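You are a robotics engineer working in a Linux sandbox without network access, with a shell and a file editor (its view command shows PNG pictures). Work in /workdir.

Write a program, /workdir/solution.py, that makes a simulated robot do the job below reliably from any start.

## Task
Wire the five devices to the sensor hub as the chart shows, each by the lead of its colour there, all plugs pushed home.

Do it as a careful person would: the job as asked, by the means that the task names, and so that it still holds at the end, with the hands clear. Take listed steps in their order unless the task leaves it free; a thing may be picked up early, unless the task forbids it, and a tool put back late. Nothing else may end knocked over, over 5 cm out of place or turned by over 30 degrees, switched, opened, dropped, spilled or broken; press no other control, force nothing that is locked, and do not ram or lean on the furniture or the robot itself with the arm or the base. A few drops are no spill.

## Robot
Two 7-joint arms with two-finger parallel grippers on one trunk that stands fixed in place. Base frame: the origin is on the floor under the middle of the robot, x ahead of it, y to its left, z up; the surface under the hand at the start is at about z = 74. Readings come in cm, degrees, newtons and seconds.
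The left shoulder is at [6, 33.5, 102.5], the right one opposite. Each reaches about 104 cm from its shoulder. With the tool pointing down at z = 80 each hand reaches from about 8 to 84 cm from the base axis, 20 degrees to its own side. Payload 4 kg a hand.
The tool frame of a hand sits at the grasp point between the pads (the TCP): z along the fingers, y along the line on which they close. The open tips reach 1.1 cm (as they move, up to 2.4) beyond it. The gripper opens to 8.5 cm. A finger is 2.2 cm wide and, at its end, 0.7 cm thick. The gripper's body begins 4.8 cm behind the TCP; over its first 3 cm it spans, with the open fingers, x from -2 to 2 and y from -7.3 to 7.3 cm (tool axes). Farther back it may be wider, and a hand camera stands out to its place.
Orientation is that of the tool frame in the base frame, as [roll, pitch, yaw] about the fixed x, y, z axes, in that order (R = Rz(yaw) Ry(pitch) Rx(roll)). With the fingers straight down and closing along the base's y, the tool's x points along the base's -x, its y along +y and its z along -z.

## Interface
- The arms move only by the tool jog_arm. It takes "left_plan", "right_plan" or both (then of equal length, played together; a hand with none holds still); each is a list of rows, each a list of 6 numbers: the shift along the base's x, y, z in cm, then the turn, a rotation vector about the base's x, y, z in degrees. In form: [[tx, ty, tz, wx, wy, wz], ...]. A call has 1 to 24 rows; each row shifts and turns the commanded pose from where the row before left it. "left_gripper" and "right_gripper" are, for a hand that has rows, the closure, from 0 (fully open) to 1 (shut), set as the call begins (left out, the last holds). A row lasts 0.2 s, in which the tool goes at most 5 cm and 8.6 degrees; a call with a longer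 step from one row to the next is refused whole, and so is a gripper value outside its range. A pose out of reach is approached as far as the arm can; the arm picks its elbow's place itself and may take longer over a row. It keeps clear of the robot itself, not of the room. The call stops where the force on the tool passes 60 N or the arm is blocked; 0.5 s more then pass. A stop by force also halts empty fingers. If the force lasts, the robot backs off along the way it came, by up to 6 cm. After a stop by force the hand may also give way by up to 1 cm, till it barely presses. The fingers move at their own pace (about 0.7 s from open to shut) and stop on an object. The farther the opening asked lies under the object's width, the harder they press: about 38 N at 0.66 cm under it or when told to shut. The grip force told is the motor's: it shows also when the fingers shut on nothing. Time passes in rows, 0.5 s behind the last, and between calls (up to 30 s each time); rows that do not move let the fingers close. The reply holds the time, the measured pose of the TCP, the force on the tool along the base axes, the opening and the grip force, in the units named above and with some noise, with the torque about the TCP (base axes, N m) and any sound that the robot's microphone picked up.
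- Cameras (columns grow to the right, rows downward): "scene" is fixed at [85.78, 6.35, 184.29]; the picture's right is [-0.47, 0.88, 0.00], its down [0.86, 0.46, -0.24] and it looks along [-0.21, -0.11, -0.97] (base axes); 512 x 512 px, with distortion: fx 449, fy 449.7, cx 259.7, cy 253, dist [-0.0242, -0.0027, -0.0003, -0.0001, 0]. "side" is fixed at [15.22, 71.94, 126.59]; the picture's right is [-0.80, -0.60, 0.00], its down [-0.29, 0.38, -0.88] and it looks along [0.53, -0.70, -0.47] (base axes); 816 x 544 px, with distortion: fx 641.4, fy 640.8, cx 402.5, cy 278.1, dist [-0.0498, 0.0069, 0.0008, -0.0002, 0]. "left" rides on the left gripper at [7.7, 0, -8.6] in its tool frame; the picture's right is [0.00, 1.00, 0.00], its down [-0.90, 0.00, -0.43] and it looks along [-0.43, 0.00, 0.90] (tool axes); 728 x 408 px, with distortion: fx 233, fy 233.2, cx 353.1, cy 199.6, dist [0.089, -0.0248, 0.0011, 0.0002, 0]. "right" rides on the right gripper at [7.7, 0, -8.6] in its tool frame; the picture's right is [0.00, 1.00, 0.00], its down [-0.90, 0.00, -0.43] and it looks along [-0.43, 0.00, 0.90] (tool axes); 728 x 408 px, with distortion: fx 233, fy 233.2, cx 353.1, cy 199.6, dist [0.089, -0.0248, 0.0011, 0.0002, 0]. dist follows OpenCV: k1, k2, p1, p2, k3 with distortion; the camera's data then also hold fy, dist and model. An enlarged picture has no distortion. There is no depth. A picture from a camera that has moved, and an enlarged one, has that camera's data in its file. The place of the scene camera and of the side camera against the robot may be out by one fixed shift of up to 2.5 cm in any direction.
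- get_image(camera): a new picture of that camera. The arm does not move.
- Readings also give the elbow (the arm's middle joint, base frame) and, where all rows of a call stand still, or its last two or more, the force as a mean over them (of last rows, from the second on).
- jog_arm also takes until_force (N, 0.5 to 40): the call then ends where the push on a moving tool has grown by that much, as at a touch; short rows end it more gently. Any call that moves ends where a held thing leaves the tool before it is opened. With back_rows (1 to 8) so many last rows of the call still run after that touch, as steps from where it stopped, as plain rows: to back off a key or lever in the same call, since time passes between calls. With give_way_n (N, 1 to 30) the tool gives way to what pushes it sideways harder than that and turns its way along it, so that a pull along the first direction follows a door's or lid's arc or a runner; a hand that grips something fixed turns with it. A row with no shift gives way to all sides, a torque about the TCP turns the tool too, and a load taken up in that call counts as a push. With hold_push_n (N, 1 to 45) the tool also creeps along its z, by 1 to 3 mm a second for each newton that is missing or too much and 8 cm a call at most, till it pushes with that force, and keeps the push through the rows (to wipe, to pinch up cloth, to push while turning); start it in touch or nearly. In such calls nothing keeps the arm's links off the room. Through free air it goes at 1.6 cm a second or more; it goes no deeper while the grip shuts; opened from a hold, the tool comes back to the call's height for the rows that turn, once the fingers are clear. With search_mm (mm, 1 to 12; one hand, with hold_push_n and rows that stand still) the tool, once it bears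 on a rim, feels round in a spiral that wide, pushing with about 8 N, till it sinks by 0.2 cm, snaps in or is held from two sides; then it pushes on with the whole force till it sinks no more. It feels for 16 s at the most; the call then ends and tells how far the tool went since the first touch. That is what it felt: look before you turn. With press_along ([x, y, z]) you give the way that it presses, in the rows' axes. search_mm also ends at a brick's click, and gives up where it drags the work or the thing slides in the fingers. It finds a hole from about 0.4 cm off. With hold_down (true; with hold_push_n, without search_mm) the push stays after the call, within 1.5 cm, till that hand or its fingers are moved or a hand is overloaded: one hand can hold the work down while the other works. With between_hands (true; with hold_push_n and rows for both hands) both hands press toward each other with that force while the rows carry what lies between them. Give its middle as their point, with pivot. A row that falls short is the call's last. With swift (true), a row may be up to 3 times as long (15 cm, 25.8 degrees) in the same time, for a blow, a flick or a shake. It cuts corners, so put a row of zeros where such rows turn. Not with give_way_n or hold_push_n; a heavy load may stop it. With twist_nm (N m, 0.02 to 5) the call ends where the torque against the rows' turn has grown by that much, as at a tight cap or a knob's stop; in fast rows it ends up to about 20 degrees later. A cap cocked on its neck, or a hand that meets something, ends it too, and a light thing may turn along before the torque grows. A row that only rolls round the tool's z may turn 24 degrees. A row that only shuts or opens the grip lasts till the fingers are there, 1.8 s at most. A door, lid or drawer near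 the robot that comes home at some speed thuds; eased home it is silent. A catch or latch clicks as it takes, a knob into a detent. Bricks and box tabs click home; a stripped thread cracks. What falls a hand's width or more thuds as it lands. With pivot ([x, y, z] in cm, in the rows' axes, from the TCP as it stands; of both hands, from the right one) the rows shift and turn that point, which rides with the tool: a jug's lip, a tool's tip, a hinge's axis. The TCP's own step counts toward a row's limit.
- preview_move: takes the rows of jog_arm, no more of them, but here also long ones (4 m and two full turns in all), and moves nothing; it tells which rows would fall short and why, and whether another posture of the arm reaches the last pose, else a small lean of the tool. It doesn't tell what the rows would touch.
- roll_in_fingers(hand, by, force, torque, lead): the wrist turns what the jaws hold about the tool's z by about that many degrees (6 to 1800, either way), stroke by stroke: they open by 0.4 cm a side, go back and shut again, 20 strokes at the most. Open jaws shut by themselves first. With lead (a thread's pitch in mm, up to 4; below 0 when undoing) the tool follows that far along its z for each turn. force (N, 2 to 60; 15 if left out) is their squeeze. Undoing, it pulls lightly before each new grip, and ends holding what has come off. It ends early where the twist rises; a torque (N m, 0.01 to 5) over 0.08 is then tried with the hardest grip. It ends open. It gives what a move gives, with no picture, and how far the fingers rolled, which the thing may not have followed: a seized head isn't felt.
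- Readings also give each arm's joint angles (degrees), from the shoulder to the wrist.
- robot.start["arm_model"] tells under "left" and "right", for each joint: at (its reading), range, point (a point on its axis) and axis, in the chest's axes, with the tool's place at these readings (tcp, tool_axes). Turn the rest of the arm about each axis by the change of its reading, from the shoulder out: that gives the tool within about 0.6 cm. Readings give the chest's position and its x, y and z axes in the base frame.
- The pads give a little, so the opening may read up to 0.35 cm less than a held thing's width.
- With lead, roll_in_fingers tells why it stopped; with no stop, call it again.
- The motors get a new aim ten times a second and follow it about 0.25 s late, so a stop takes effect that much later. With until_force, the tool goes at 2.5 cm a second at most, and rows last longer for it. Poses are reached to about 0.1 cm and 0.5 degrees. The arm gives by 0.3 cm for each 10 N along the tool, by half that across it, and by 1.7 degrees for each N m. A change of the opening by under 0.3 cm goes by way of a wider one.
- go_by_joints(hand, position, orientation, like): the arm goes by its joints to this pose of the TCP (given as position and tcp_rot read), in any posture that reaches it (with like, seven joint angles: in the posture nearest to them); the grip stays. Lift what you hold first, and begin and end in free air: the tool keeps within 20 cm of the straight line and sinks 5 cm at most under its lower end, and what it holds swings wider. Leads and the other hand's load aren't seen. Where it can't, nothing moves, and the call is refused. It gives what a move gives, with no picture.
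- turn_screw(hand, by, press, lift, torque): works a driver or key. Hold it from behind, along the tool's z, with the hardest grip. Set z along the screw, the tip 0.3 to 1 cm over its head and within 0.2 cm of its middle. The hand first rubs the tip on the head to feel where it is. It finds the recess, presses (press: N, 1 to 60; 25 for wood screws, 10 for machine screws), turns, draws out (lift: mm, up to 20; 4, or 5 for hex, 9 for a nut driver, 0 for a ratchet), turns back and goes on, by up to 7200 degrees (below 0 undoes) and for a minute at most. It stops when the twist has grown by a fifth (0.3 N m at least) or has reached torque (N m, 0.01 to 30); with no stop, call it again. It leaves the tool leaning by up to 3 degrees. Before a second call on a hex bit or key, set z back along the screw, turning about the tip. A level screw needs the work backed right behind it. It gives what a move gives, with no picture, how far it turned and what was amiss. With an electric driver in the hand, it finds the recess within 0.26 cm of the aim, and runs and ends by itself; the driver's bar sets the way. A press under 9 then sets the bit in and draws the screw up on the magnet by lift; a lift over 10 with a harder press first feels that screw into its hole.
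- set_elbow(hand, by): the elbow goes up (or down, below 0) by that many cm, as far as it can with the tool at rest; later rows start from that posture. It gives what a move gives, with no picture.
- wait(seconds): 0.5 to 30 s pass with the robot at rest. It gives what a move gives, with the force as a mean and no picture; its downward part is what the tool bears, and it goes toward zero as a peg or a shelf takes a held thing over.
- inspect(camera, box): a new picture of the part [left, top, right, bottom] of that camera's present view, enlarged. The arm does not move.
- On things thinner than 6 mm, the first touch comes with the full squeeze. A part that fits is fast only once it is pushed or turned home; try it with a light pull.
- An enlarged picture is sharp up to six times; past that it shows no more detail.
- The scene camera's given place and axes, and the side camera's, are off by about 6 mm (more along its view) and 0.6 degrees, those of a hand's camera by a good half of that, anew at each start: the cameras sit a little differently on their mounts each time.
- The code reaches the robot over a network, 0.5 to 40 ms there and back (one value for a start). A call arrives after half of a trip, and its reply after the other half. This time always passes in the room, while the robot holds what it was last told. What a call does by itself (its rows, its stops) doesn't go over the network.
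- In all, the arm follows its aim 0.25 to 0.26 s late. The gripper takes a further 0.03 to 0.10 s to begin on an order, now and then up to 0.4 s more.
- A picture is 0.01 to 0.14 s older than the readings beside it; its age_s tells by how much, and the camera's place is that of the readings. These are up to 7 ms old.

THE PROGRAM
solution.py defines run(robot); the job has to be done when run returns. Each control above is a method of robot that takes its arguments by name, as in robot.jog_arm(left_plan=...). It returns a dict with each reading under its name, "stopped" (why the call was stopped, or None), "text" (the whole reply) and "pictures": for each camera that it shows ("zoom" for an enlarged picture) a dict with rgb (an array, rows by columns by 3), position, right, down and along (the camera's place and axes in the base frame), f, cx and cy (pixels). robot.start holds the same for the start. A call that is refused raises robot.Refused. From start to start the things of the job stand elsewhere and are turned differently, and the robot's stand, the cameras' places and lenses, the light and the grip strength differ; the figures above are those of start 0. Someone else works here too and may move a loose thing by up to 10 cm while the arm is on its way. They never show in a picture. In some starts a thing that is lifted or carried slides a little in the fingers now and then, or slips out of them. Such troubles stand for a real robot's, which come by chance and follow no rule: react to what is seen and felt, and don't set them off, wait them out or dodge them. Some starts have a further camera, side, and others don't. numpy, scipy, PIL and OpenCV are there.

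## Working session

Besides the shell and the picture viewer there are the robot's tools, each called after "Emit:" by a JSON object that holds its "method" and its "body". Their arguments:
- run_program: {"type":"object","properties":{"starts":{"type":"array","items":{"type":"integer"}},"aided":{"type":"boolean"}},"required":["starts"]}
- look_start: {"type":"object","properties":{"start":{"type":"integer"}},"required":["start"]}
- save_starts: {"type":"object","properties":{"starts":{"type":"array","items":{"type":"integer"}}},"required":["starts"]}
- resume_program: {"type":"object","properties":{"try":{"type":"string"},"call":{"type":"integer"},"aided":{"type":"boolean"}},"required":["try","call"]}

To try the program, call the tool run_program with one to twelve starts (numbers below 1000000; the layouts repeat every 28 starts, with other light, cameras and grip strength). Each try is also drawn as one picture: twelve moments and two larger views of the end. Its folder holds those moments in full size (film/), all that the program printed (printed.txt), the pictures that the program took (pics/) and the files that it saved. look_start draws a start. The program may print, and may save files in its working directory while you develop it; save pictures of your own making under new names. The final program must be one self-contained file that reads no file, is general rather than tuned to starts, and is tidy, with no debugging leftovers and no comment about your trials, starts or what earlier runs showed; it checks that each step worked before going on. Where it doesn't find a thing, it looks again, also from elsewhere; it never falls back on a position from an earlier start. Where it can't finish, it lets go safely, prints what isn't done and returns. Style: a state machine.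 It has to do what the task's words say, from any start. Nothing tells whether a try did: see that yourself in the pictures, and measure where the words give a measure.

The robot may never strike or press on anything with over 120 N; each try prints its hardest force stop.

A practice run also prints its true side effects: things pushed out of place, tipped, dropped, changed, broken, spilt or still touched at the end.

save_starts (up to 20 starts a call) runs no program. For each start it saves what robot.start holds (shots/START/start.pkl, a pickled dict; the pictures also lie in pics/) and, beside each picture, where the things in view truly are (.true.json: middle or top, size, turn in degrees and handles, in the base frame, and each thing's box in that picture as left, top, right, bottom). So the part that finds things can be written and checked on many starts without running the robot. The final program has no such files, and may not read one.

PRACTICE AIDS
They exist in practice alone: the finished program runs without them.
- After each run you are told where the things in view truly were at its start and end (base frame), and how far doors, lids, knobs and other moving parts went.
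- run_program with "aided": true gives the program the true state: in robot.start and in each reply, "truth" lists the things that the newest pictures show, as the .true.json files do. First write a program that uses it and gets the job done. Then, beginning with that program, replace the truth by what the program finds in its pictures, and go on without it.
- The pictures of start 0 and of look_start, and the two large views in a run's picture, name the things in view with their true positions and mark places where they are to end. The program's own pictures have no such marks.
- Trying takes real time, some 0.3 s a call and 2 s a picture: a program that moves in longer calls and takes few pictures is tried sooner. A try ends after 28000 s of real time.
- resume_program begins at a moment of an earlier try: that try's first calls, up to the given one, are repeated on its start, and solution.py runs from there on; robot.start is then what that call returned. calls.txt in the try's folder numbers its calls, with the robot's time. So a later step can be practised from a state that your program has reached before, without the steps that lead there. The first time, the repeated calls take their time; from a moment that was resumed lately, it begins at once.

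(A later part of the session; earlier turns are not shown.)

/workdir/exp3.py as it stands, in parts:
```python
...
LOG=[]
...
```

```bash
cd /workdir && ls -la && cat src/a_head.py
```

```text
total 168
drwxr-xr-x  8 agent agent  4096 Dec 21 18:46 .
drwxr-xr-x 22 root  root   4096 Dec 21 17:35 ..
-rw-r--r--  1 agent agent   416 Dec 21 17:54 ba0.npy
-rw-r--r--  1 agent agent  2248 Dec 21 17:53 ba0.py
-rw-r--r--  1 agent agent   416 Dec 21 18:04 ba1.npy
-rw-r--r--  1 agent agent  1870 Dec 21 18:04 ba1.py
-rw-r--r--  1 agent agent  2682 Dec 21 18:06 base.py
-rw-r--r--  1 agent agent  1081 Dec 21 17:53 dev.py
-rw-r--r--  1 agent agent  6753 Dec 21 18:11 exp1.py
-rw-r--r--  1 agent agent  8098 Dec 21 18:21 exp2.py
-rw-r--r--  1 agent agent  8725 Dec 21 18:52 exp3.py
-rw-r--r--  1 agent agent   756 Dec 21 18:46 exp4.py
-rw-r--r--  1 agent agent  1024 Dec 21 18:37 hubs.npy
-rw-r--r--  1 agent agent  2456 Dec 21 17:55 kin.py
-rw-r--r--  1 agent agent  1695 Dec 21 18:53 m1.txt
-rw-r--r--  1 agent agent  1458 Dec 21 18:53 m2.txt
-rw-r--r--  1 agent agent  4645 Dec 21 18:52 mock.py
-rw-r--r--  1 agent agent   836 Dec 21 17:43 montage.py
drwxr-xr-x  2 agent agent  4096 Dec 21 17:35 pics
drwxr-xr-x 14 agent agent  4096 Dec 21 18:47 runs
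drwxr-xr-x 30 agent agent  4096 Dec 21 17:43 shots
-rw-r--r--  1 agent agent 24685 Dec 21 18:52 solution.py
drwxr-xr-x  2 agent agent  4096 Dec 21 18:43 src
-rw-r--r--  1 agent agent  1687 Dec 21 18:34 srs.py
drwxr-xr-x  3 agent agent  4096 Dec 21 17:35 start0
-rw-r--r--  1 agent agent   814 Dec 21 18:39 t.py
-rw-r--r--  1 agent agent  1501 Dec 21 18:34 t_hub.py
-rw-r--r--  1 agent agent  1036 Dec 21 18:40 t_null.py
-rw-r--r--  1 agent agent   857 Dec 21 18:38 t_station.py
drwxr-xr-x  2 agent agent  4096 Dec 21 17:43 v
"""Wire five devices to a sensor hub as a wiring chart shows.

Both hand cameras are calibrated on the board's sockets and the chart is read. Each lead is then
picked up by one plug, passed to the other hand, caught by its hanging plug, and pushed home at the
device and at the hub. Lengths are in cm, angles in degrees, places in the robot's base frame.
"""
import cv2
import numpy as np
from scipy.optimize import least_squares, linear_sum_assignment
from scipy.spatial.transform import Rotation

UP = np.array([0.0, 0.0, 1.0])
SIDE = {"left": 1, "right": -1}
OTHER = {"left": "right", "right": "left"}
TABLE_Z = 74.0

# The board: rings of the hub's ports and of the devices, from the top of the middle port's ring.
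HUB_HEIGHT = 4.3
PORT_PITCH = 4.2
RINGS = np.array([[0, PORT_PITCH * (2 - k), 0] for k in range(5)]
                 + [[10, 20 - 10 * k, z] for k, z in enumerate((2.2, 2.2, 0.8, 1.4, 1.2))])
WALL_Y = -61.5

# A plug, measured back from the tip of its pin.
PIN_END, COLLAR_END, BODY_END, PLUG_END = 1.2, 2.4, 4.8, 5.6
HOME_DEPTH = 1.25

# The grip for plugging in: the plug leans from the fingers towards the hand's camera.
LEAN = 35.0
NOSE = np.array([np.sin(np.radians(LEAN)), 0.0, np.cos(np.radians(LEAN))])
ACROSS = np.array([NOSE[2], 0.0, -NOSE[0]])
TIP_CAUGHT = 4.9 * NOSE - 0.75 * ACROSS
TIP_PASSED = 5.3 * NOSE - 0.75 * ACROSS


class Setback(Exception):
    """A step did not work out as planned."""


# ---------------------------------------------------------------- geometry

def unit(v):
    v = np.asarray(v, float)
    return v / np.linalg.norm(v, axis=-1, keepdims=True)


def turn(rotvec):
    return Rotation.from_rotvec(rotvec, degrees=True).as_matrix()


def rotvec(matrix):
    return Rotation.from_matrix(matrix).as_rotvec(degrees=True)


def heading(azimuth):
    return np.array([np.cos(np.radians(azimuth)), np.sin(np.radians(azimuth)), 0.0])


def square_to(v, axis):
    """The direction of the part of v that is square to the axis."""
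    return unit(v - axis * np.sum(v * axis, axis=-1, keepdims=True))


def tool_axes(z, x):
    x = square_to(x, z)
    return np.column_stack([x, np.cross(z, x), z])


def aim(azimuth, tilt):
    """Fingers tilted from straight down towards the azimuth, with the camera behind them."""
    return turn(azimuth * UP) @ turn([0, -tilt, 0]) @ np.diag([-1.0, 1.0, -1.0])


def leaning_grip(nose, forward):
    """The tool's axes for a plug that points along nose, with the fingers leaning forward of it."""
    return tool_axes(NOSE[2] * nose + NOSE[0] * square_to(forward, nose), nose)
```

```bash
cd /workdir && cat src/b_arm.py src/c_view.py
```

```text
# ---------------------------------------------------------------- arms

class Arm:
    """The kinematics of one arm, to foresee the postures that a move leads to."""

    def __init__(self, start, hand):
        model, chest = start["arm_model"][hand], np.array(start["chest position"])
        self.side = SIDE[hand]
        self.zero, self.range = np.array(model["at"]), np.array(model["range"])
        self.points, self.axes = np.array(model["point"]) + chest, unit(model["axis"])
        self.tcp, self.tool = np.array(model["tcp"]) + chest, np.array(model["tool_axes"]).T

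    def forward(self, joints):
        """The tool's place and axes, and each joint's point and axis."""
        rotation, shift, points, axes = np.eye(3), np.zeros(3), [], []
        for point, own in zip(self.points, turn(self.axes * (joints - self.zero)[:, None])):
            points.append(rotation @ point + shift)
            rotation = rotation @ own
            shift = points[-1] - rotation @ point
            axes.append(rotation @ self.axes[len(axes)])
        return rotation @ self.tcp + shift, rotation @ self.tool, np.array(points), np.array(axes)

    def jacobian(self, joints):
        tcp, tool, points, axes = self.forward(joints)
        return tcp, tool, np.vstack([np.cross(axes, tcp - points).T, 20 * axes.T])

    def follow(self, joints, poses):
        """The joint angles along a path of the tool, each step taken with the least joint motion."""
        trace = []
        for position, axes in poses:
            for _ in range(2):
                tcp, tool, jacobian = self.jacobian(joints)
                error = np.r_[position - tcp, 20 * np.radians(rotvec(axes @ tool.T))]
                step = jacobian.T @ np.linalg.solve(jacobian @ jacobian.T + 0.5 * np.eye(6), error)
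                joints = joints + np.degrees(step)
            trace.append(joints)
        return np.array(trace)

    def elbow(self, joints):
        return self.forward(joints)[2][3]

    def swivel(self, joints):
        """How far the elbow is swung outwards from its highest place, about the line to the wrist."""
        shoulder, elbow, wrist = self.forward(joints)[2][[1, 3, 5]]
        up = square_to(UP, unit(wrist - shoulder))
        out = self.side * np.cross(up, unit(wrist - shoulder))
        return np.degrees(np.arctan2((elbow - shoulder) @ out, (elbow - shoulder) @ up))

    def swung(self, joints):
        """Postures with the tool at rest and the elbow higher or lower on its side, the nearest first."""
        tcp, tool, jacobian = self.jacobian(joints)
        side, found = np.sign(self.swivel(joints)), []
        for sign in (1, -1):
            posture, way = joints, sign * np.linalg.svd(jacobian)[2][-1]
            for steps in range(1, 16):
                free = np.linalg.svd(self.jacobian(posture)[2])[2][-1]
                way = free * np.sign(free @ way)
                posture = self.follow(posture + 10 * way, [(tcp, tool)])[-1]
                if not 4 < side * self.swivel(posture) < 70 or self.margin(posture) < 2:
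                    break
                found.append((steps, posture))
        return [posture for _, posture in sorted(found, key=lambda entry: entry[0])]

    def margin(self, joints):
        return min((joints - self.range[:, 0]).min(), (self.range[:, 1] - joints).min())

    def strain(self, trace, wall):
        """How far postures come too near a joint's stop, a straight shoulder or wrist, or the wall."""
        nearest = min(self.elbow(joints)[1] for joints in trace[::2]) if self.side < 0 else np.inf
        lacks = [8 - self.margin(trace), 12 - trace[:, 1].min(), 14 - trace[:, 5].min(), 6 * (wall + 8 - nearest)]
        return np.maximum(lacks, 0).sum()

    def posture(self, position, axes, elbow_y):
        """Joint angles for a pose of the tool with the elbow high, about as far out as elbow_y."""
        def misfit(joints):
            tcp, tool, points, _ = self.forward(joints)
            return np.r_[position - tcp, 0.3 * rotvec(axes @ tool.T), 0.1 * (points[3, 1] - elbow_y)]

        low, high = [-100, 12, -150, 5, -170, -115, -400], [100, 90, 60, 143, 170, 115, 400]
        fits = [least_squares(misfit, [-20, 30, -50, 90, 20, 60, roll], bounds=(low, high), max_nfev=25)
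                for roll in (120, -40)]
        joints = min(fits, key=lambda fit: fit.cost).x
        joints[6] = (joints[6] + 180) % 360 - 180
        return joints


def path(start, goal, extra_roll, shares):
    """Poses between two poses: the fingers swing the short way while the tool rolls evenly."""
    (p0, r0), (p1, r1) = start, goal
    normal = np.cross(r0[:, 2], r1[:, 2])
    sine = np.linalg.norm(normal)
    swing = normal / max(sine, 1e-9) * np.degrees(np.arctan2(sine, r0[:, 2] @ r1[:, 2]))
    roll = rotvec((turn(swing) @ r0).T @ r1)[2]
    roll -= extra_roll * np.sign(roll)
    poses = [(p0 + t * (p1 - p0), turn(t * swing) @ r0 @ turn(t * roll * UP)) for t in shares]
    return poses, np.hypot(np.linalg.norm(swing), roll)


class Rig:
    """The robot's hands and their cameras."""

    def __init__(self, robot):
        self.robot, self.state = robot, robot.start
        self.arm = {hand: Arm(robot.start, hand) for hand in SIDE}
        self.lens = {hand: View(robot.start["pictures"][hand]) for hand in SIDE}
        self.mount = {}
        for hand, view in self.lens.items():
            position, axes = self.pose(hand)
            self.mount[hand] = axes.T @ (view.position - position), axes.T @ view.axes
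        self.correction = {hand: np.zeros(6) for hand in SIDE}
        self.wall = -np.inf

    def pose(self, hand):
        return (np.array(self.state[hand + "_position"], float),
                Rotation.from_euler("xyz", self.state[hand + "_tcp_rot"], degrees=True).as_matrix())

    def joints(self, hand):
        return np.array(self.state[hand + "_joint angles"], float)

    def opening(self, hand):
        return self.state[hand + "_opening"]

    def call(self, control, **arguments):
        try:
            self.state = getattr(self.robot, control)(**arguments)
        except self.robot.Refused as refusal:
            raise Setback(f"{control} was refused: {refusal}") from None
        return self.state

    def prepare(self, hand, goal):
        """Set the elbow so that the arm can follow a move; gives the extra roll that the move needs."""
        arm, start, joints = self.arm[hand], self.pose(hand), self.joints(hand)
        angle, length = path(start, goal, 0, [])[1], np.linalg.norm(goal[0] - start[0])
        if angle < 10 and length < 4:
            return 0

        def strain(posture, extra):
            steps = 3 + int((angle + extra) / 8 + length / 4)
            poses = path(start, goal, extra, np.linspace(0, 1, steps))[0]
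            return arm.strain(arm.follow(posture, poses), self.wall) + extra / 36

        least, extra = min((strain(joints, extra), extra) for extra in ((0, 360) if angle > 60 else (0,)))
        best = joints
        for posture in arm.swung(joints) if least > extra / 36 else ():
            cost = strain(posture, extra)
            if cost < least - 0.5:
                least, best = cost, posture
            if least <= extra / 36:
                break
        rise = arm.elbow(best)[2] - arm.elbow(joints)[2]
        if abs(rise) > 0.2:
            self.call("set_elbow", hand=hand, by=float(rise))
        return extra

    def move(self, goals, speed=4.5, gaps=None, ease=0, slack=1.2, **options):
        """Move hands in straight lines to their (position, axes); ease spreads start and stop over rows."""
        extra, count = {}, 1
        for hand, goal in goals.items():
            extra[hand] = self.prepare(hand, goal)
            angle = path(self.pose(hand), goal, extra[hand], [])[1]
            length = np.linalg.norm(goal[0] - self.pose(hand)[0])
            count = max(count, int(np.ceil(max(length / speed, angle / 8.4))))
        weights = np.convolve(np.ones(count), np.ones(ease + 1))
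        shares = np.r_[0, np.cumsum(weights) / weights.sum()]
        rows = {}
        for hand, goal in goals.items():
            poses = path(self.pose(hand), goal, extra[hand], shares)[0]
            rows[hand] = [[*(b[0] - a[0]), *rotvec(b[1] @ a[1].T)] for a, b in zip(poses, poses[1:])]
        grips = {hand + "_gripper": 1 - gap / 8.5 for hand, gap in (gaps or {}).items()}
        for first in range(0, len(weights), 24):
            plans = {hand + "_plan": np.array(plan[first:first + 24]).tolist() for hand, plan in rows.items()}
            if self.call("jog_arm", **plans, **grips, **options)["stopped"]:
                raise Setback("a move was stopped: " + self.state["stopped"])
        for hand, (position, axes) in goals.items():
            reached, reached_axes = self.pose(hand)
            if np.linalg.norm(reached - position) > slack or np.linalg.norm(rotvec(axes @ reached_axes.T)) > 5 * slack:
                raise Setback(f"the {hand} hand fell short of its goal")

    def travel(self, hand, position, axes, elbow_y):
        """Take an empty hand through free air to a pose, in a fresh posture."""
        self.call("go_by_joints", hand=hand, position=position.tolist(),
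                  orientation=Rotation.from_matrix(axes).as_euler("xyz", degrees=True).tolist(),
                  like=self.arm[hand].posture(position, axes, elbow_y).tolist())
        if self.state["stopped"]:
            raise Setback("a move was stopped: " + self.state["stopped"])

    def grip(self, hand, gap):
        self.call("jog_arm", **{hand + "_plan": [[0] * 6], hand + "_gripper": 1 - gap / 8.5})

    def camera(self, hand):
        """The hand's camera where it stands now, without a picture."""
        (position, axes), (offset, facing) = self.pose(hand), self.mount[hand]
        return self.lens[hand].placed(position + axes @ offset, axes @ facing).corrected(self.correction[hand])

    def look(self, hand):
        return View(self.robot.get_image(camera=hand)["pictures"][hand]).corrected(self.correction[hand])

    def zoom(self, hand, points, margin):
        """An enlarged picture that holds the points with a margin in cm; None if they are out of view."""
        camera, points = self.camera(hand), np.atleast_2d(points)
        depth = camera.depth(points).min()
        if depth < 3:
            return None
        pixels, pad = camera.project(points), margin * camera.fx / depth
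        size = np.array(camera.rgb.shape[1::-1])
        low, high = np.clip(pixels.min(0) - pad, 0, size), np.clip(pixels.max(0) + pad, 0, size)
        if (high - low).min() < 16:
            return None
        reply = self.robot.inspect(camera=hand, box=[int(v) for v in (*low, *high)])
        return View(reply["pictures"]["zoom"]).corrected(self.correction[hand])


# ---------------------------------------------------------------- pictures

class View:
    """A picture together with its camera."""

    def __init__(self, picture):
        self.rgb = picture["rgb"]
        self.position = np.array(picture["position"], float)
        self.axes = Rotation.from_matrix(np.column_stack([picture[k] for k in ("right", "down", "along")])).as_matrix()
        self.fx, self.fy = picture["f"], picture.get("fy", picture["f"])
        self.centre = np.array([picture["cx"], picture["cy"]])
        self.distortion = picture.get("dist")
        self.told = self.position, self.axes

    def placed(self, position, axes):
        other = View.__new__(View)
        other.__dict__.update(self.__dict__, position=position, axes=axes, told=(position, axes))
        return other

    def corrected(self, correction):
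        """This view with its told place put right by a shift and a turn in the camera's own axes."""
        position, axes = self.told
        other = self.placed(position + axes @ correction[:3], axes @ turn(correction[3:]))
        other.told = self.told
        return other

    def depth(self, points):
        return (points - self.position) @ self.axes[:, 2]

    def project(self, points):
        local = (points - self.position) @ self.axes
        depth = np.maximum(local[..., 2], 0.1)
        x, y = local[..., 0] / depth, local[..., 1] / depth
        if self.distortion is not None:
            k1, k2, p1, p2, k3 = self.distortion
            r2 = np.minimum(x * x + y * y, 3.5)
            radial = 1 + r2 * (k1 + r2 * (k2 + r2 * k3))
            x, y = (x * radial + 2 * p1 * x * y + p2 * (r2 + 2 * x * x),
                    y * radial + p1 * (r2 + 2 * y * y) + 2 * p2 * x * y)
        return np.stack([self.fx * x, self.fy * y], -1) + self.centre

    def shows(self, points, border=2):
        pixels = self.project(points)
        return np.all((pixels >= border) & (pixels <= np.array(self.rgb.shape[1::-1]) - 1 - border), -1)

    def sample(self, points, image=None):
        """The picture's values where a two-dimensional array of points shows."""
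        pixels = self.project(points).astype(np.float32)
        return cv2.remap(self.rgb if image is None else image, pixels[..., 0], pixels[..., 1], cv2.INTER_LINEAR)


def grid(centre, right, down, width, height, step):
    """Points of a flat patch, as rows by columns."""
    across, along = (np.arange(-n, n + 1) * step for n in (round(width / step / 2), round(height / step / 2)))
    return centre + across[None, :, None] * np.asarray(right) + along[:, None, None] * np.asarray(down)
```

```bash
cd /workdir && cat exp3.py && cat mock.py
```

```text
import pickle,time
LOG=[]
def snd(r): return [l[:150] for l in r['text'].split('\n') if not any(l.startswith(k) for k in ('t:','left_','right_','chest','truth','left joints','right joints'))]
class Spy:
    def __init__(s,r): s.r=r; s.start=r.start; s.Refused=r.Refused; s.n=0; s.truth=None; s.state=r.start; s.tag=''; s.col=''; s.t0=time.time()
    def __getattr__(s,name):
        def f(**k):
            r=getattr(s.r,name)(**k); s.n+=1
            if name in('get_image','inspect'):
                T=r.get('truth'); s.truth=T['things'] if isinstance(T,dict) else T
                LOG.append(dict(n=s.n,tag=s.tag,col=s.col,cam=k['camera'],pic=list(r['pictures'].values())[0],truth=s.truth,last={k:v for k,v in s.state.items() if k not in('pictures','truth','text','arm_model')}))
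            elif name=='preview_move': print('preview',{k:v for k,v in r.items() if k!='pictures'})
            else:
                s.state=r
                print('%d %s %.1f (%.0f)'%(s.n,name[:3],r['t'],time.time()-s.t0),*['%s %s op %.2f q %s ey %.0f F %s'%(h[0].upper(),r[h+'_position'],r[h+'_opening'],[round(x) for x in r[h+'_joint angles']],r[h+'_elbow'][1],[round(x) for x in r[h+'_wrist_force']]) for h in SIDE if h+'_plan' in k or k.get('hand')==h],snd(r) or '')
            return r
        return f
class Exp:
    def __init__(s,robot):
        s.spy=robot; s.rig=Rig(robot)
        s.origin=robot.start['hub'] if 'hub' in robot.start else s.hub(); s.yaw=0
        print('origin',s.origin); s.rig.wall=s.origin[1]+WALL_Y; s.rings=s.origin+RINGS
    def hub(s):
        v=s.rig.lens['left']; res=0.2; P=grid([55,0,78.3],[1,0,0],[0,1,0],40,60,res); g=np.sqrt(v.sample(P).astype(np.float32).mean(2))
        a,b=np.moveaxis(grid([0,0],[1,0],[0,1],2.6,20.6,res),-1,0); r=np.hypot(a,(b+2.1)%4.2-2.1)
        sc=cv2.matchTemplate(cv2.copyMakeBorder(g,*[a.shape[0]//2]*2,*[a.shape[1]//2]*2,cv2.BORDER_REPLICATE),cv2.GaussianBlur(((r>.45)&(r<.95)).astype(np.float32),(0,0),.7),cv2.TM_CCOEFF_NORMED)
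        p=P[np.unravel_index(sc.argmax(),sc.shape)]; o=np.array([52.96,-2.51,78.3]); return o+np.round((p-o)/5)*5
    def at(s,x,y,z): return s.origin+[x,y,z]
    def elbow(s,h,out=47): return out if h=='left' else max(-out,s.origin[1]+WALL_Y+12)
    def zoom(s,h,P,m,tag):
        s.spy.tag=tag; return s.rig.zoom(h,np.array(P),m)
    def look(s,h,tag):
        s.spy.tag=tag; return s.rig.look(h)
    def true(s,near):
        T=s.spy.truth; col=s.spy.col; P=[t for t in T if t['name']==col+' plug']
        if not P: raise Setback('no plug in truth')
        t=min(P,key=lambda t:np.linalg.norm(t['centre']-near)); c=np.array(t['centre'])
        cs=np.array([t for t in T if t['name']==col+' lead'][0]['corners']); r=cs[np.argmin(np.linalg.norm(cs-c,axis=1))]
        print('    true',s.spy.tag,c,t.get('tilt'),t.get('yaw'),'rear',r,'off',(c-near).round(2)); return c,unit(c-r),abs(np.linalg.norm(c-r)-2.6)<.3
    def survey(s):
        rig=s.rig
        for h,sd in SIDE.items():
            if rig.joints(h)[6]<0 or rig.joints(h)[2]>0 or sd*rig.state[h+'_elbow'][1]>sd*s.elbow(h)+3:
                rig.travel(h,np.r_[52,s.origin[1]+sd*22,106],aim(-sd*10,0),s.elbow(h))
        y0=0.5*s.origin[1]+1; x0=s.origin[0]
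        for i,(x,y,z,az,tl,roll) in enumerate([(3,12,22,0,0,0),(3,13,14,0,0,30),(3,14,14,-25,15,0)]):
            rig.move({h:(np.r_[x0+x,y0+sd*y,78.3+z],turn([-sd*roll,0,0])@aim(s.yaw-sd*az,tl)) for h,sd in SIDE.items()},gaps={h:8.5 for h in SIDE})
            for h in SIDE: s.look(h,'survey%d'%i); s.zoom(h,s.rings[:5],2,'hub%d'%i)
        rig.move({h:(np.r_[max(x0+8,57),y0+sd*12,106],aim(0,40)) for h,sd in SIDE.items()})
        for h in SIDE: s.look(h,'chart'); s.zoom(h,[s.at(18,y,-4) for y in(-22,22)]+[s.at(33,y,21) for y in(-22,22)],3,'chartzoom')
    def station(s,a):
        sd=SIDE[a]; level=aim(-sd*85,70); back=-sd*level[:,1]
        nose=np.cos(np.radians(20))*level[:,0]+np.sin(np.radians(20))*back
        return np.r_[47,0.7*s.origin[1]+0.75,118],nose,tool_axes(level[:,2],-nose),leaning_grip(nose,-back)
    def fetch(s,a):
        rig=s.rig; b=OTHER[a]; sd=SIDE[a]; T,n,Ra,Rb=s.station(a)
        rig.travel(a,s.at(3,sd*36,23),aim(180,0),s.elbow(a,44 if a=='left' else 38))
        rig.travel(b,T-Rb@TIP_PASSED-5*Rb[:,2]-[0,sd*12,0],Rb,s.elbow(b,42))
        s.look(a,'scan'); s.spy.tag='scene'; s.spy.get_image(camera='scene')
        c,nose,ok=s.true(s.at(-30,sd*36,-4)); az=np.degrees(np.arctan2(-nose[1],-nose[0])); R=aim(az+180,0)
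        G=c+1.65*nose+1.8*UP
        rig.move({a:(G+9*UP+[0,-sd*3,0],R)},gaps={a:3.2})
        s.look(a,'hover'); s.zoom(a,[c+3*nose,c-3*nose],2,'lying'); c,nose,ok=s.true(c); G=c+1.65*nose+1.8*UP
        rig.move({a:(G+3*UP,R)}); s.zoom(a,[c+3*nose,c-3*nose],1.5,'lying2'); c,nose,ok=s.true(c); G=c+1.65*nose+1.8*UP
        rig.move({a:(G,R)},speed=1.5); rig.grip(a,0)
        if not 1.4<rig.opening(a)<1.8: raise Setback('missed')
        p,R=rig.pose(a); tip=R.T@(c+2.8*nose-p)
        rig.move({a:(G+22*UP-5*nose,R)},ease=1)
        rig.move({a:(np.r_[50,s.origin[1]+sd*30,119],turn([-sd*20,0,0])@aim(180,0))},speed=3,ease=4)
        rig.move({a:(T-Ra@tip,Ra)},speed=3,ease=4)
    def take(s,h,tip,n,R,TIP,swing):
        rig=s.rig; o=OTHER[h]; back=-6*square_to(R[:,2],n) if swing else -5*R[:,2]
        rig.move({h:(tip-R@TIP+back,R)},gaps={h:6 if swing else 4},speed=3.5)
        ends=[tip,tip-5.6*n]; tag='hang' if swing else 'offer'
        s.zoom(o,ends,4 if swing else 1.5,tag); s.zoom(h,ends,4 if swing else 1.5,tag); c,_,_=s.true(tip-2.8*n)
        tip=c+2.8*n
        if not swing: rig.move({h:(tip-R@TIP+back/3,R)},speed=2,gaps={h:3})
        rig.move({h:(tip-R@TIP,R)},speed=1.5,gaps={h:5 if swing else 3})
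        s.zoom(h,[tip,tip-5.6*n],1.5,'cage'); s.true(c)
        rig.grip(h,0)
        if not 1.4<rig.opening(h)<1.8: raise Setback('missed')
    def insert(s,h,S,az):
        rig=s.rig; R=aim(az,LEAN); TIP=s.tips[h]
        rig.move({h:(S+2.5*UP-R@TIP,R)},speed=3)
        s.zoom(h,[S+2.5*UP,S+6.5*UP],1.2,'held'); c,n,ok=s.true(S+5.3*UP); p,R1=rig.pose(h)
        if not ok or n[2]>-.9: n=-UP
        n=R1.T@n; n[1]=0; n=unit(n); th=np.degrees(np.arctan2(n[0],n[2]))
        tip=R1.T@(c-p)+2.8*n; print('    tip',tip.round(2),'theta %.1f'%th); tip[1]=0; R=aim(az,th)
        for i in range(2): rig.move({h:(S+0.3*UP-R@tip,R)},speed=1.5)
        s.zoom(h,[S,S+4*UP],1.2,'over'); s.true(S+3.1*UP)
        r=rig.call('jog_arm',**{h+'_plan':[[0]*6]*4},hold_push_n=12,search_mm=5,press_along=[0,0,-1])
        if 'snap' not in r['text']: r=rig.call('jog_arm',**{h+'_plan':[[0]*6]*8},hold_push_n=20,press_along=[0,0,-1])
        p,R1=rig.pose(h); print('    depth',(p+R1@tip-S).round(2))
        if 'snap' not in r['text']: raise Setback('no snap')
        rig.grip(h,2.6); rig.move({h:(p-6*R1[:,2],R)},speed=2.5,slack=2)
        s.zoom(h,[S,S+4.5*UP],1.5,'seated')
    def lead(s,col,dev,port,a):
        rig=s.rig; b=OTHER[a]; sd=SIDE[a]; s.spy.col=col; s.tips={a:TIP_CAUGHT,b:TIP_PASSED}
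        s.fetch(a); T,n,Ra,Rb=s.station(a)
        s.take(b,T,n,Rb,TIP_PASSED,False)
        rig.grip(a,3.2); p,R=rig.pose(a); rig.move({a:(p-6*R[:,2],R)})
        az=-sd*25; H=T+[6.5,-sd*2,-25]
        rig.travel(a,np.r_[52,T[1]+sd*10,103],aim(az+sd*10,LEAN-5),s.elbow(a))
        s.take(a,H,-UP,aim(az,LEAN),TIP_CAUGHT,True)
        D,P=s.rings[5+dev],s.rings[port-1]; hd='left' if D[1]>P[1] else 'right'; hp=OTHER[hd]; d=SIDE[hd]
        yd=RINGS[5+dev,1]; azd=s.yaw-d*(20 if abs(yd)>15 else 35)
        rig.move({h:(np.r_[53,T[1]+SIDE[h]*10,z],aim(-SIDE[h]*15,LEAN)) for h,z in((a,101),(b,105))})
        azp=next((az for az in s.yaw+d*np.arange(10,-21,-5) if np.linalg.norm((P-18.5*heading(az))[:2]-[6,-d*33.5])>31),s.yaw-d*20)
        rig.move({hd:(s.at(8,yd+d,20),aim(azd,LEAN)),hp:(s.at(0,yd-d*16,20),aim(azp+d*10,LEAN))})
        s.insert(hd,D,azd)
        p,R=rig.pose(hd); rig.move({hd:(p-5*R[:,2]+7*UP,R)})
        rig.move({hd:(s.at(6,d*max(26,d*yd+8),24),aim(-d*15,15))})
        R=aim(azp,LEAN); rig.move({hp:(P+13*UP-1.5*heading(s.yaw)-R@s.tips[hp],R)})
        s.insert(hp,P,azp)
        p,R=rig.pose(hp); rig.move({hp:(p-2*R[:,2]+7*UP,R)})
        rig.move({h:(s.at(3,SIDE[h]*22,23),aim(-SIDE[h]*15,5)) for h in SIDE})
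        for h in SIDE: s.zoom(h,[s.at(5,y,z) for y in(-22,22) for z in(0,12)],2,'after')
JOBS=[('yellow',2,5),('green',3,2),('black',1,1),('grey',0,3),('orange',4,4)]
def run(robot):
    spy=Spy(robot); e=Exp(spy)
    try:
        e.survey()
        for col,dev,port in JOBS:
            print('=====',col); e.lead(col,dev,port,'left' if col in('yellow','orange') else 'right')
    except Setback as x: print('SETBACK',x)
    finally:
        if 'hub' not in robot.start: pickle.dump(LOG,open('log.pkl','wb'))
"""kinematic mock: python3 mock.py module starts"""
import sys,pickle,json,numpy as np,io,contextlib
src=open(sys.argv[1]).read(); M={}; exec(src,M); globals().update({k:M[k] for k in('Arm','turn','rotvec','unit','SIDE','Rotation')})
HUB=np.load('hubs.npy')
def segd(a,b,c,d):
    t=np.linspace(0,1,12)[:,None]; return np.linalg.norm((a+t*(b-a))[:,None]-(c+t*(d-c))[None],axis=-1).min()
class Mock:
    class Refused(Exception): pass
    def __init__(s,k):
        s.start=pickle.load(open('shots/%d/start.pkl'%k,'rb')); o=np.array([52.96,-2.51,78.3]); s.o=o+np.round((np.r_[HUB[k,1:3],78.3]-o)/5)*5; s.start['hub']=s.o
        s.arm={h:Arm(s.start,h) for h in SIDE}; s.q={h:np.array(s.start[h+'_joint angles'],float) for h in SIDE}; s.t=0; s.op={h:8.5 for h in SIDE}
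        T=json.load(open('shots/%d/pics/000_scene.true.json'%k)); s.T=T['things'] if isinstance(T,dict) else T; s.worst={}; s.n=0; s.ne=0
        for c in('left','right','side'):
            try: T=json.load(open('shots/%d/pics/000_%s.true.json'%(k,c))); T=T['things'] if isinstance(T,dict) else T
            except Exception: continue
            s.T+=[t for t in T if not any(u['name']==t['name'] and u['centre']==t['centre'] for u in s.T)]
    def note(s,key,v):
        if key not in s.worst or v<s.worst[key][0]: s.worst[key]=(round(float(v),1),s.n)
    def check(s):
        S={}
        for h in SIDE:
            q=s.q[h]; a=s.arm[h]; p,R,P,_=a.forward(q); m=np.minimum(q-a.range[:,0],a.range[:,1]-q)
            s.note(h[0]+'j2',q[1]); s.note(h[0]+'j6',q[5]); s.note(h[0]+'lim%d'%(m.argmin()+1),m.min()) if m.min()<6 else 0
            S[h]=[(P[1],P[3],5.5),(P[3],P[5],4.6),(P[5],p-13*R[:,2],4.6)]
            if h=='right': s.note('wall',min(P[3,1]-5.5,P[5,1]-4.6,(p+R@[7.7,0,-8.6])[1]-3)-(s.o[1]-61.5))
        s.note('arms',min(segd(a,b,c,d)-r-u for a,b,r in S['left'] for c,d,u in S['right']))
    def reply(s):
        r={'t':s.t,'stopped':None,'text':'heard: snap' if s.snap else 't:'}; s.n+=1
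        for h in SIDE:
            p,R,P,_=s.arm[h].forward(s.q[h]); r.update({h+'_position':p.round(2).tolist(),h+'_tcp_rot':Rotation.from_matrix(R).as_euler('xyz',degrees=True).tolist(),h+'_joint angles':s.q[h].tolist(),h+'_elbow':P[3].tolist(),h+'_opening':max(s.op[h],1.5),h+'_wrist_force':[0,0,0]})
        return r
    def jog_arm(s,**k):
        s.snap='hold_push_n' in k; tr={}
        for h in SIDE:
            if h+'_gripper' in k: s.op[h]=8.5*(1-k[h+'_gripper'])
            if h+'_plan' in k:
                p,R,_,_=s.arm[h].forward(s.q[h]); poses=[]
                for row in k[h+'_plan']:
                    assert np.linalg.norm(row[:3])<=5 and np.linalg.norm(row[3:])<=8.6,row
                    for i in range(2): p=p+np.array(row[:3])/2; R=turn(np.array(row[3:])/2)@R; poses.append((p,R))
                tr[h]=s.arm[h].follow(s.q[h],poses); s.note(h[0]+'-speed',-np.abs(np.diff(np.vstack([s.q[h],tr[h]]),axis=0)).max()*10)
        for i in range(1,len(poses),2):
            for h in tr: s.q[h]=tr[h][i]
            s.check()
        s.t+=len(poses)*.1+.7; return s.reply()
    def go_by_joints(s,hand,position,orientation,like):
        s.snap=False; q0=s.q[hand]; R=Rotation.from_euler('xyz',orientation,degrees=True).as_matrix(); q1=s.arm[hand].follow(np.array(like),[(np.array(position),R)]*3)[-1]
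        for t in np.linspace(0,1,12):
            s.q[hand]=q0+t*(q1-q0); s.check(); p,R,_,_=s.arm[hand].forward(s.q[hand]); s.note('cable',min(np.linalg.norm((p+R@v)[:2]-[53,0.7*s.o[1]+.75-SIDE[hand]*2]) for v in([0,0,1],[9,0,-8.6],[0,6,-6],[0,-6,-6]))) if abs(position[2]-103)<.01 else 0; s.note('travelz',s.arm[hand].forward(s.q[hand])[0][2]-78.3)
        s.t+=1+np.abs(q1-q0).max()/22; return s.reply()
    def set_elbow(s,hand,by):
        s.snap=False; a=s.arm[hand]; z=a.elbow(s.q[hand])[2]+by; s.q[hand]=min([s.q[hand]]+a.swung(s.q[hand]),key=lambda q:abs(a.elbow(q)[2]-z)); s.check(); s.t+=1.2; s.ne+=1; return s.reply()
    def get_image(s,camera): s.n+=1; return {'pictures':{camera:s.start['pictures'][camera]},'truth':s.T}
    def inspect(s,camera,box): s.n+=1; return {'pictures':{'zoom':s.start['pictures'][camera]},'truth':s.T}
if __name__=='__main__':
    real=M['Exp'].true
    M['Exp'].true=lambda s,near: real(s,near) if s.spy.tag in('scene','lying','lying2') else (near,-M['UP'],False)
    ks=[int(a) for a in sys.argv[2:]] or range(28)
    for k in ks:
        m=Mock(k); f=io.StringIO()
        with contextlib.redirect_stdout(f): M['run'](m)
        if len(ks)==1: print(f.getvalue())
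        print(k,m.o[:2].round(),'t %.0f'%m.t,'elb',m.ne,m.worst,[l for l in f.getvalue().split('\n') if 'SETBACK' in l],flush=True)
```

```bash
cd /workdir && python3 - <<'E'
s=open('exp3.py').read()
s=s.replace("LOG=[]\n","LOG=[]\nimport builtins\nTXT=[]\ndef print(*a): TXT.append(' '.join(str(x) for x in a))\n",1)
s=s.replace("""    except Setback as x: print('SETBACK',x)
    finally:
        if 'hub' not in robot.start: pickle.dump(LOG,open('log.pkl','wb'))""","""    except Setback as x: print('SETBACK',x); builtins.print('SETBACK',spy.col,spy.tag,spy.n,x)
    finally:
        if 'hub' not in robot.start: pickle.dump(LOG,open('log.pkl','wb')); open('log.txt','w').write('\\n'.join(TXT))
        else: builtins.print('\\n'.join(TXT))""")
open('exp3.py','w').write(s)
E
cat src/a_head.py src/b_arm.py src/c_view.py exp3.py > solution.py; OMP_NUM_THREADS=1 python3 mock.py solution.py 0 | tail -2 | cut -c1-400; df -h /workdir | tail -1; du -sh runs
```

```text
0 [53. -3.] t 339 elb 2 {'l-speed': (-98.2, 131), 'r-speed': (-169.9, 74), 'lj2': (18.3, 15), 'lj6': (15.6, 172), 'rj2': (12.8, 73), 'rj6': (16.0, 289), 'wall': (1.6, 119), 'arms': (9.5, 279), 'travelz': (17.5, 191), 'cable': (8.9, 272)} []
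/dev/vda        252G  1.8G   80G   3% /
224M	runs
```

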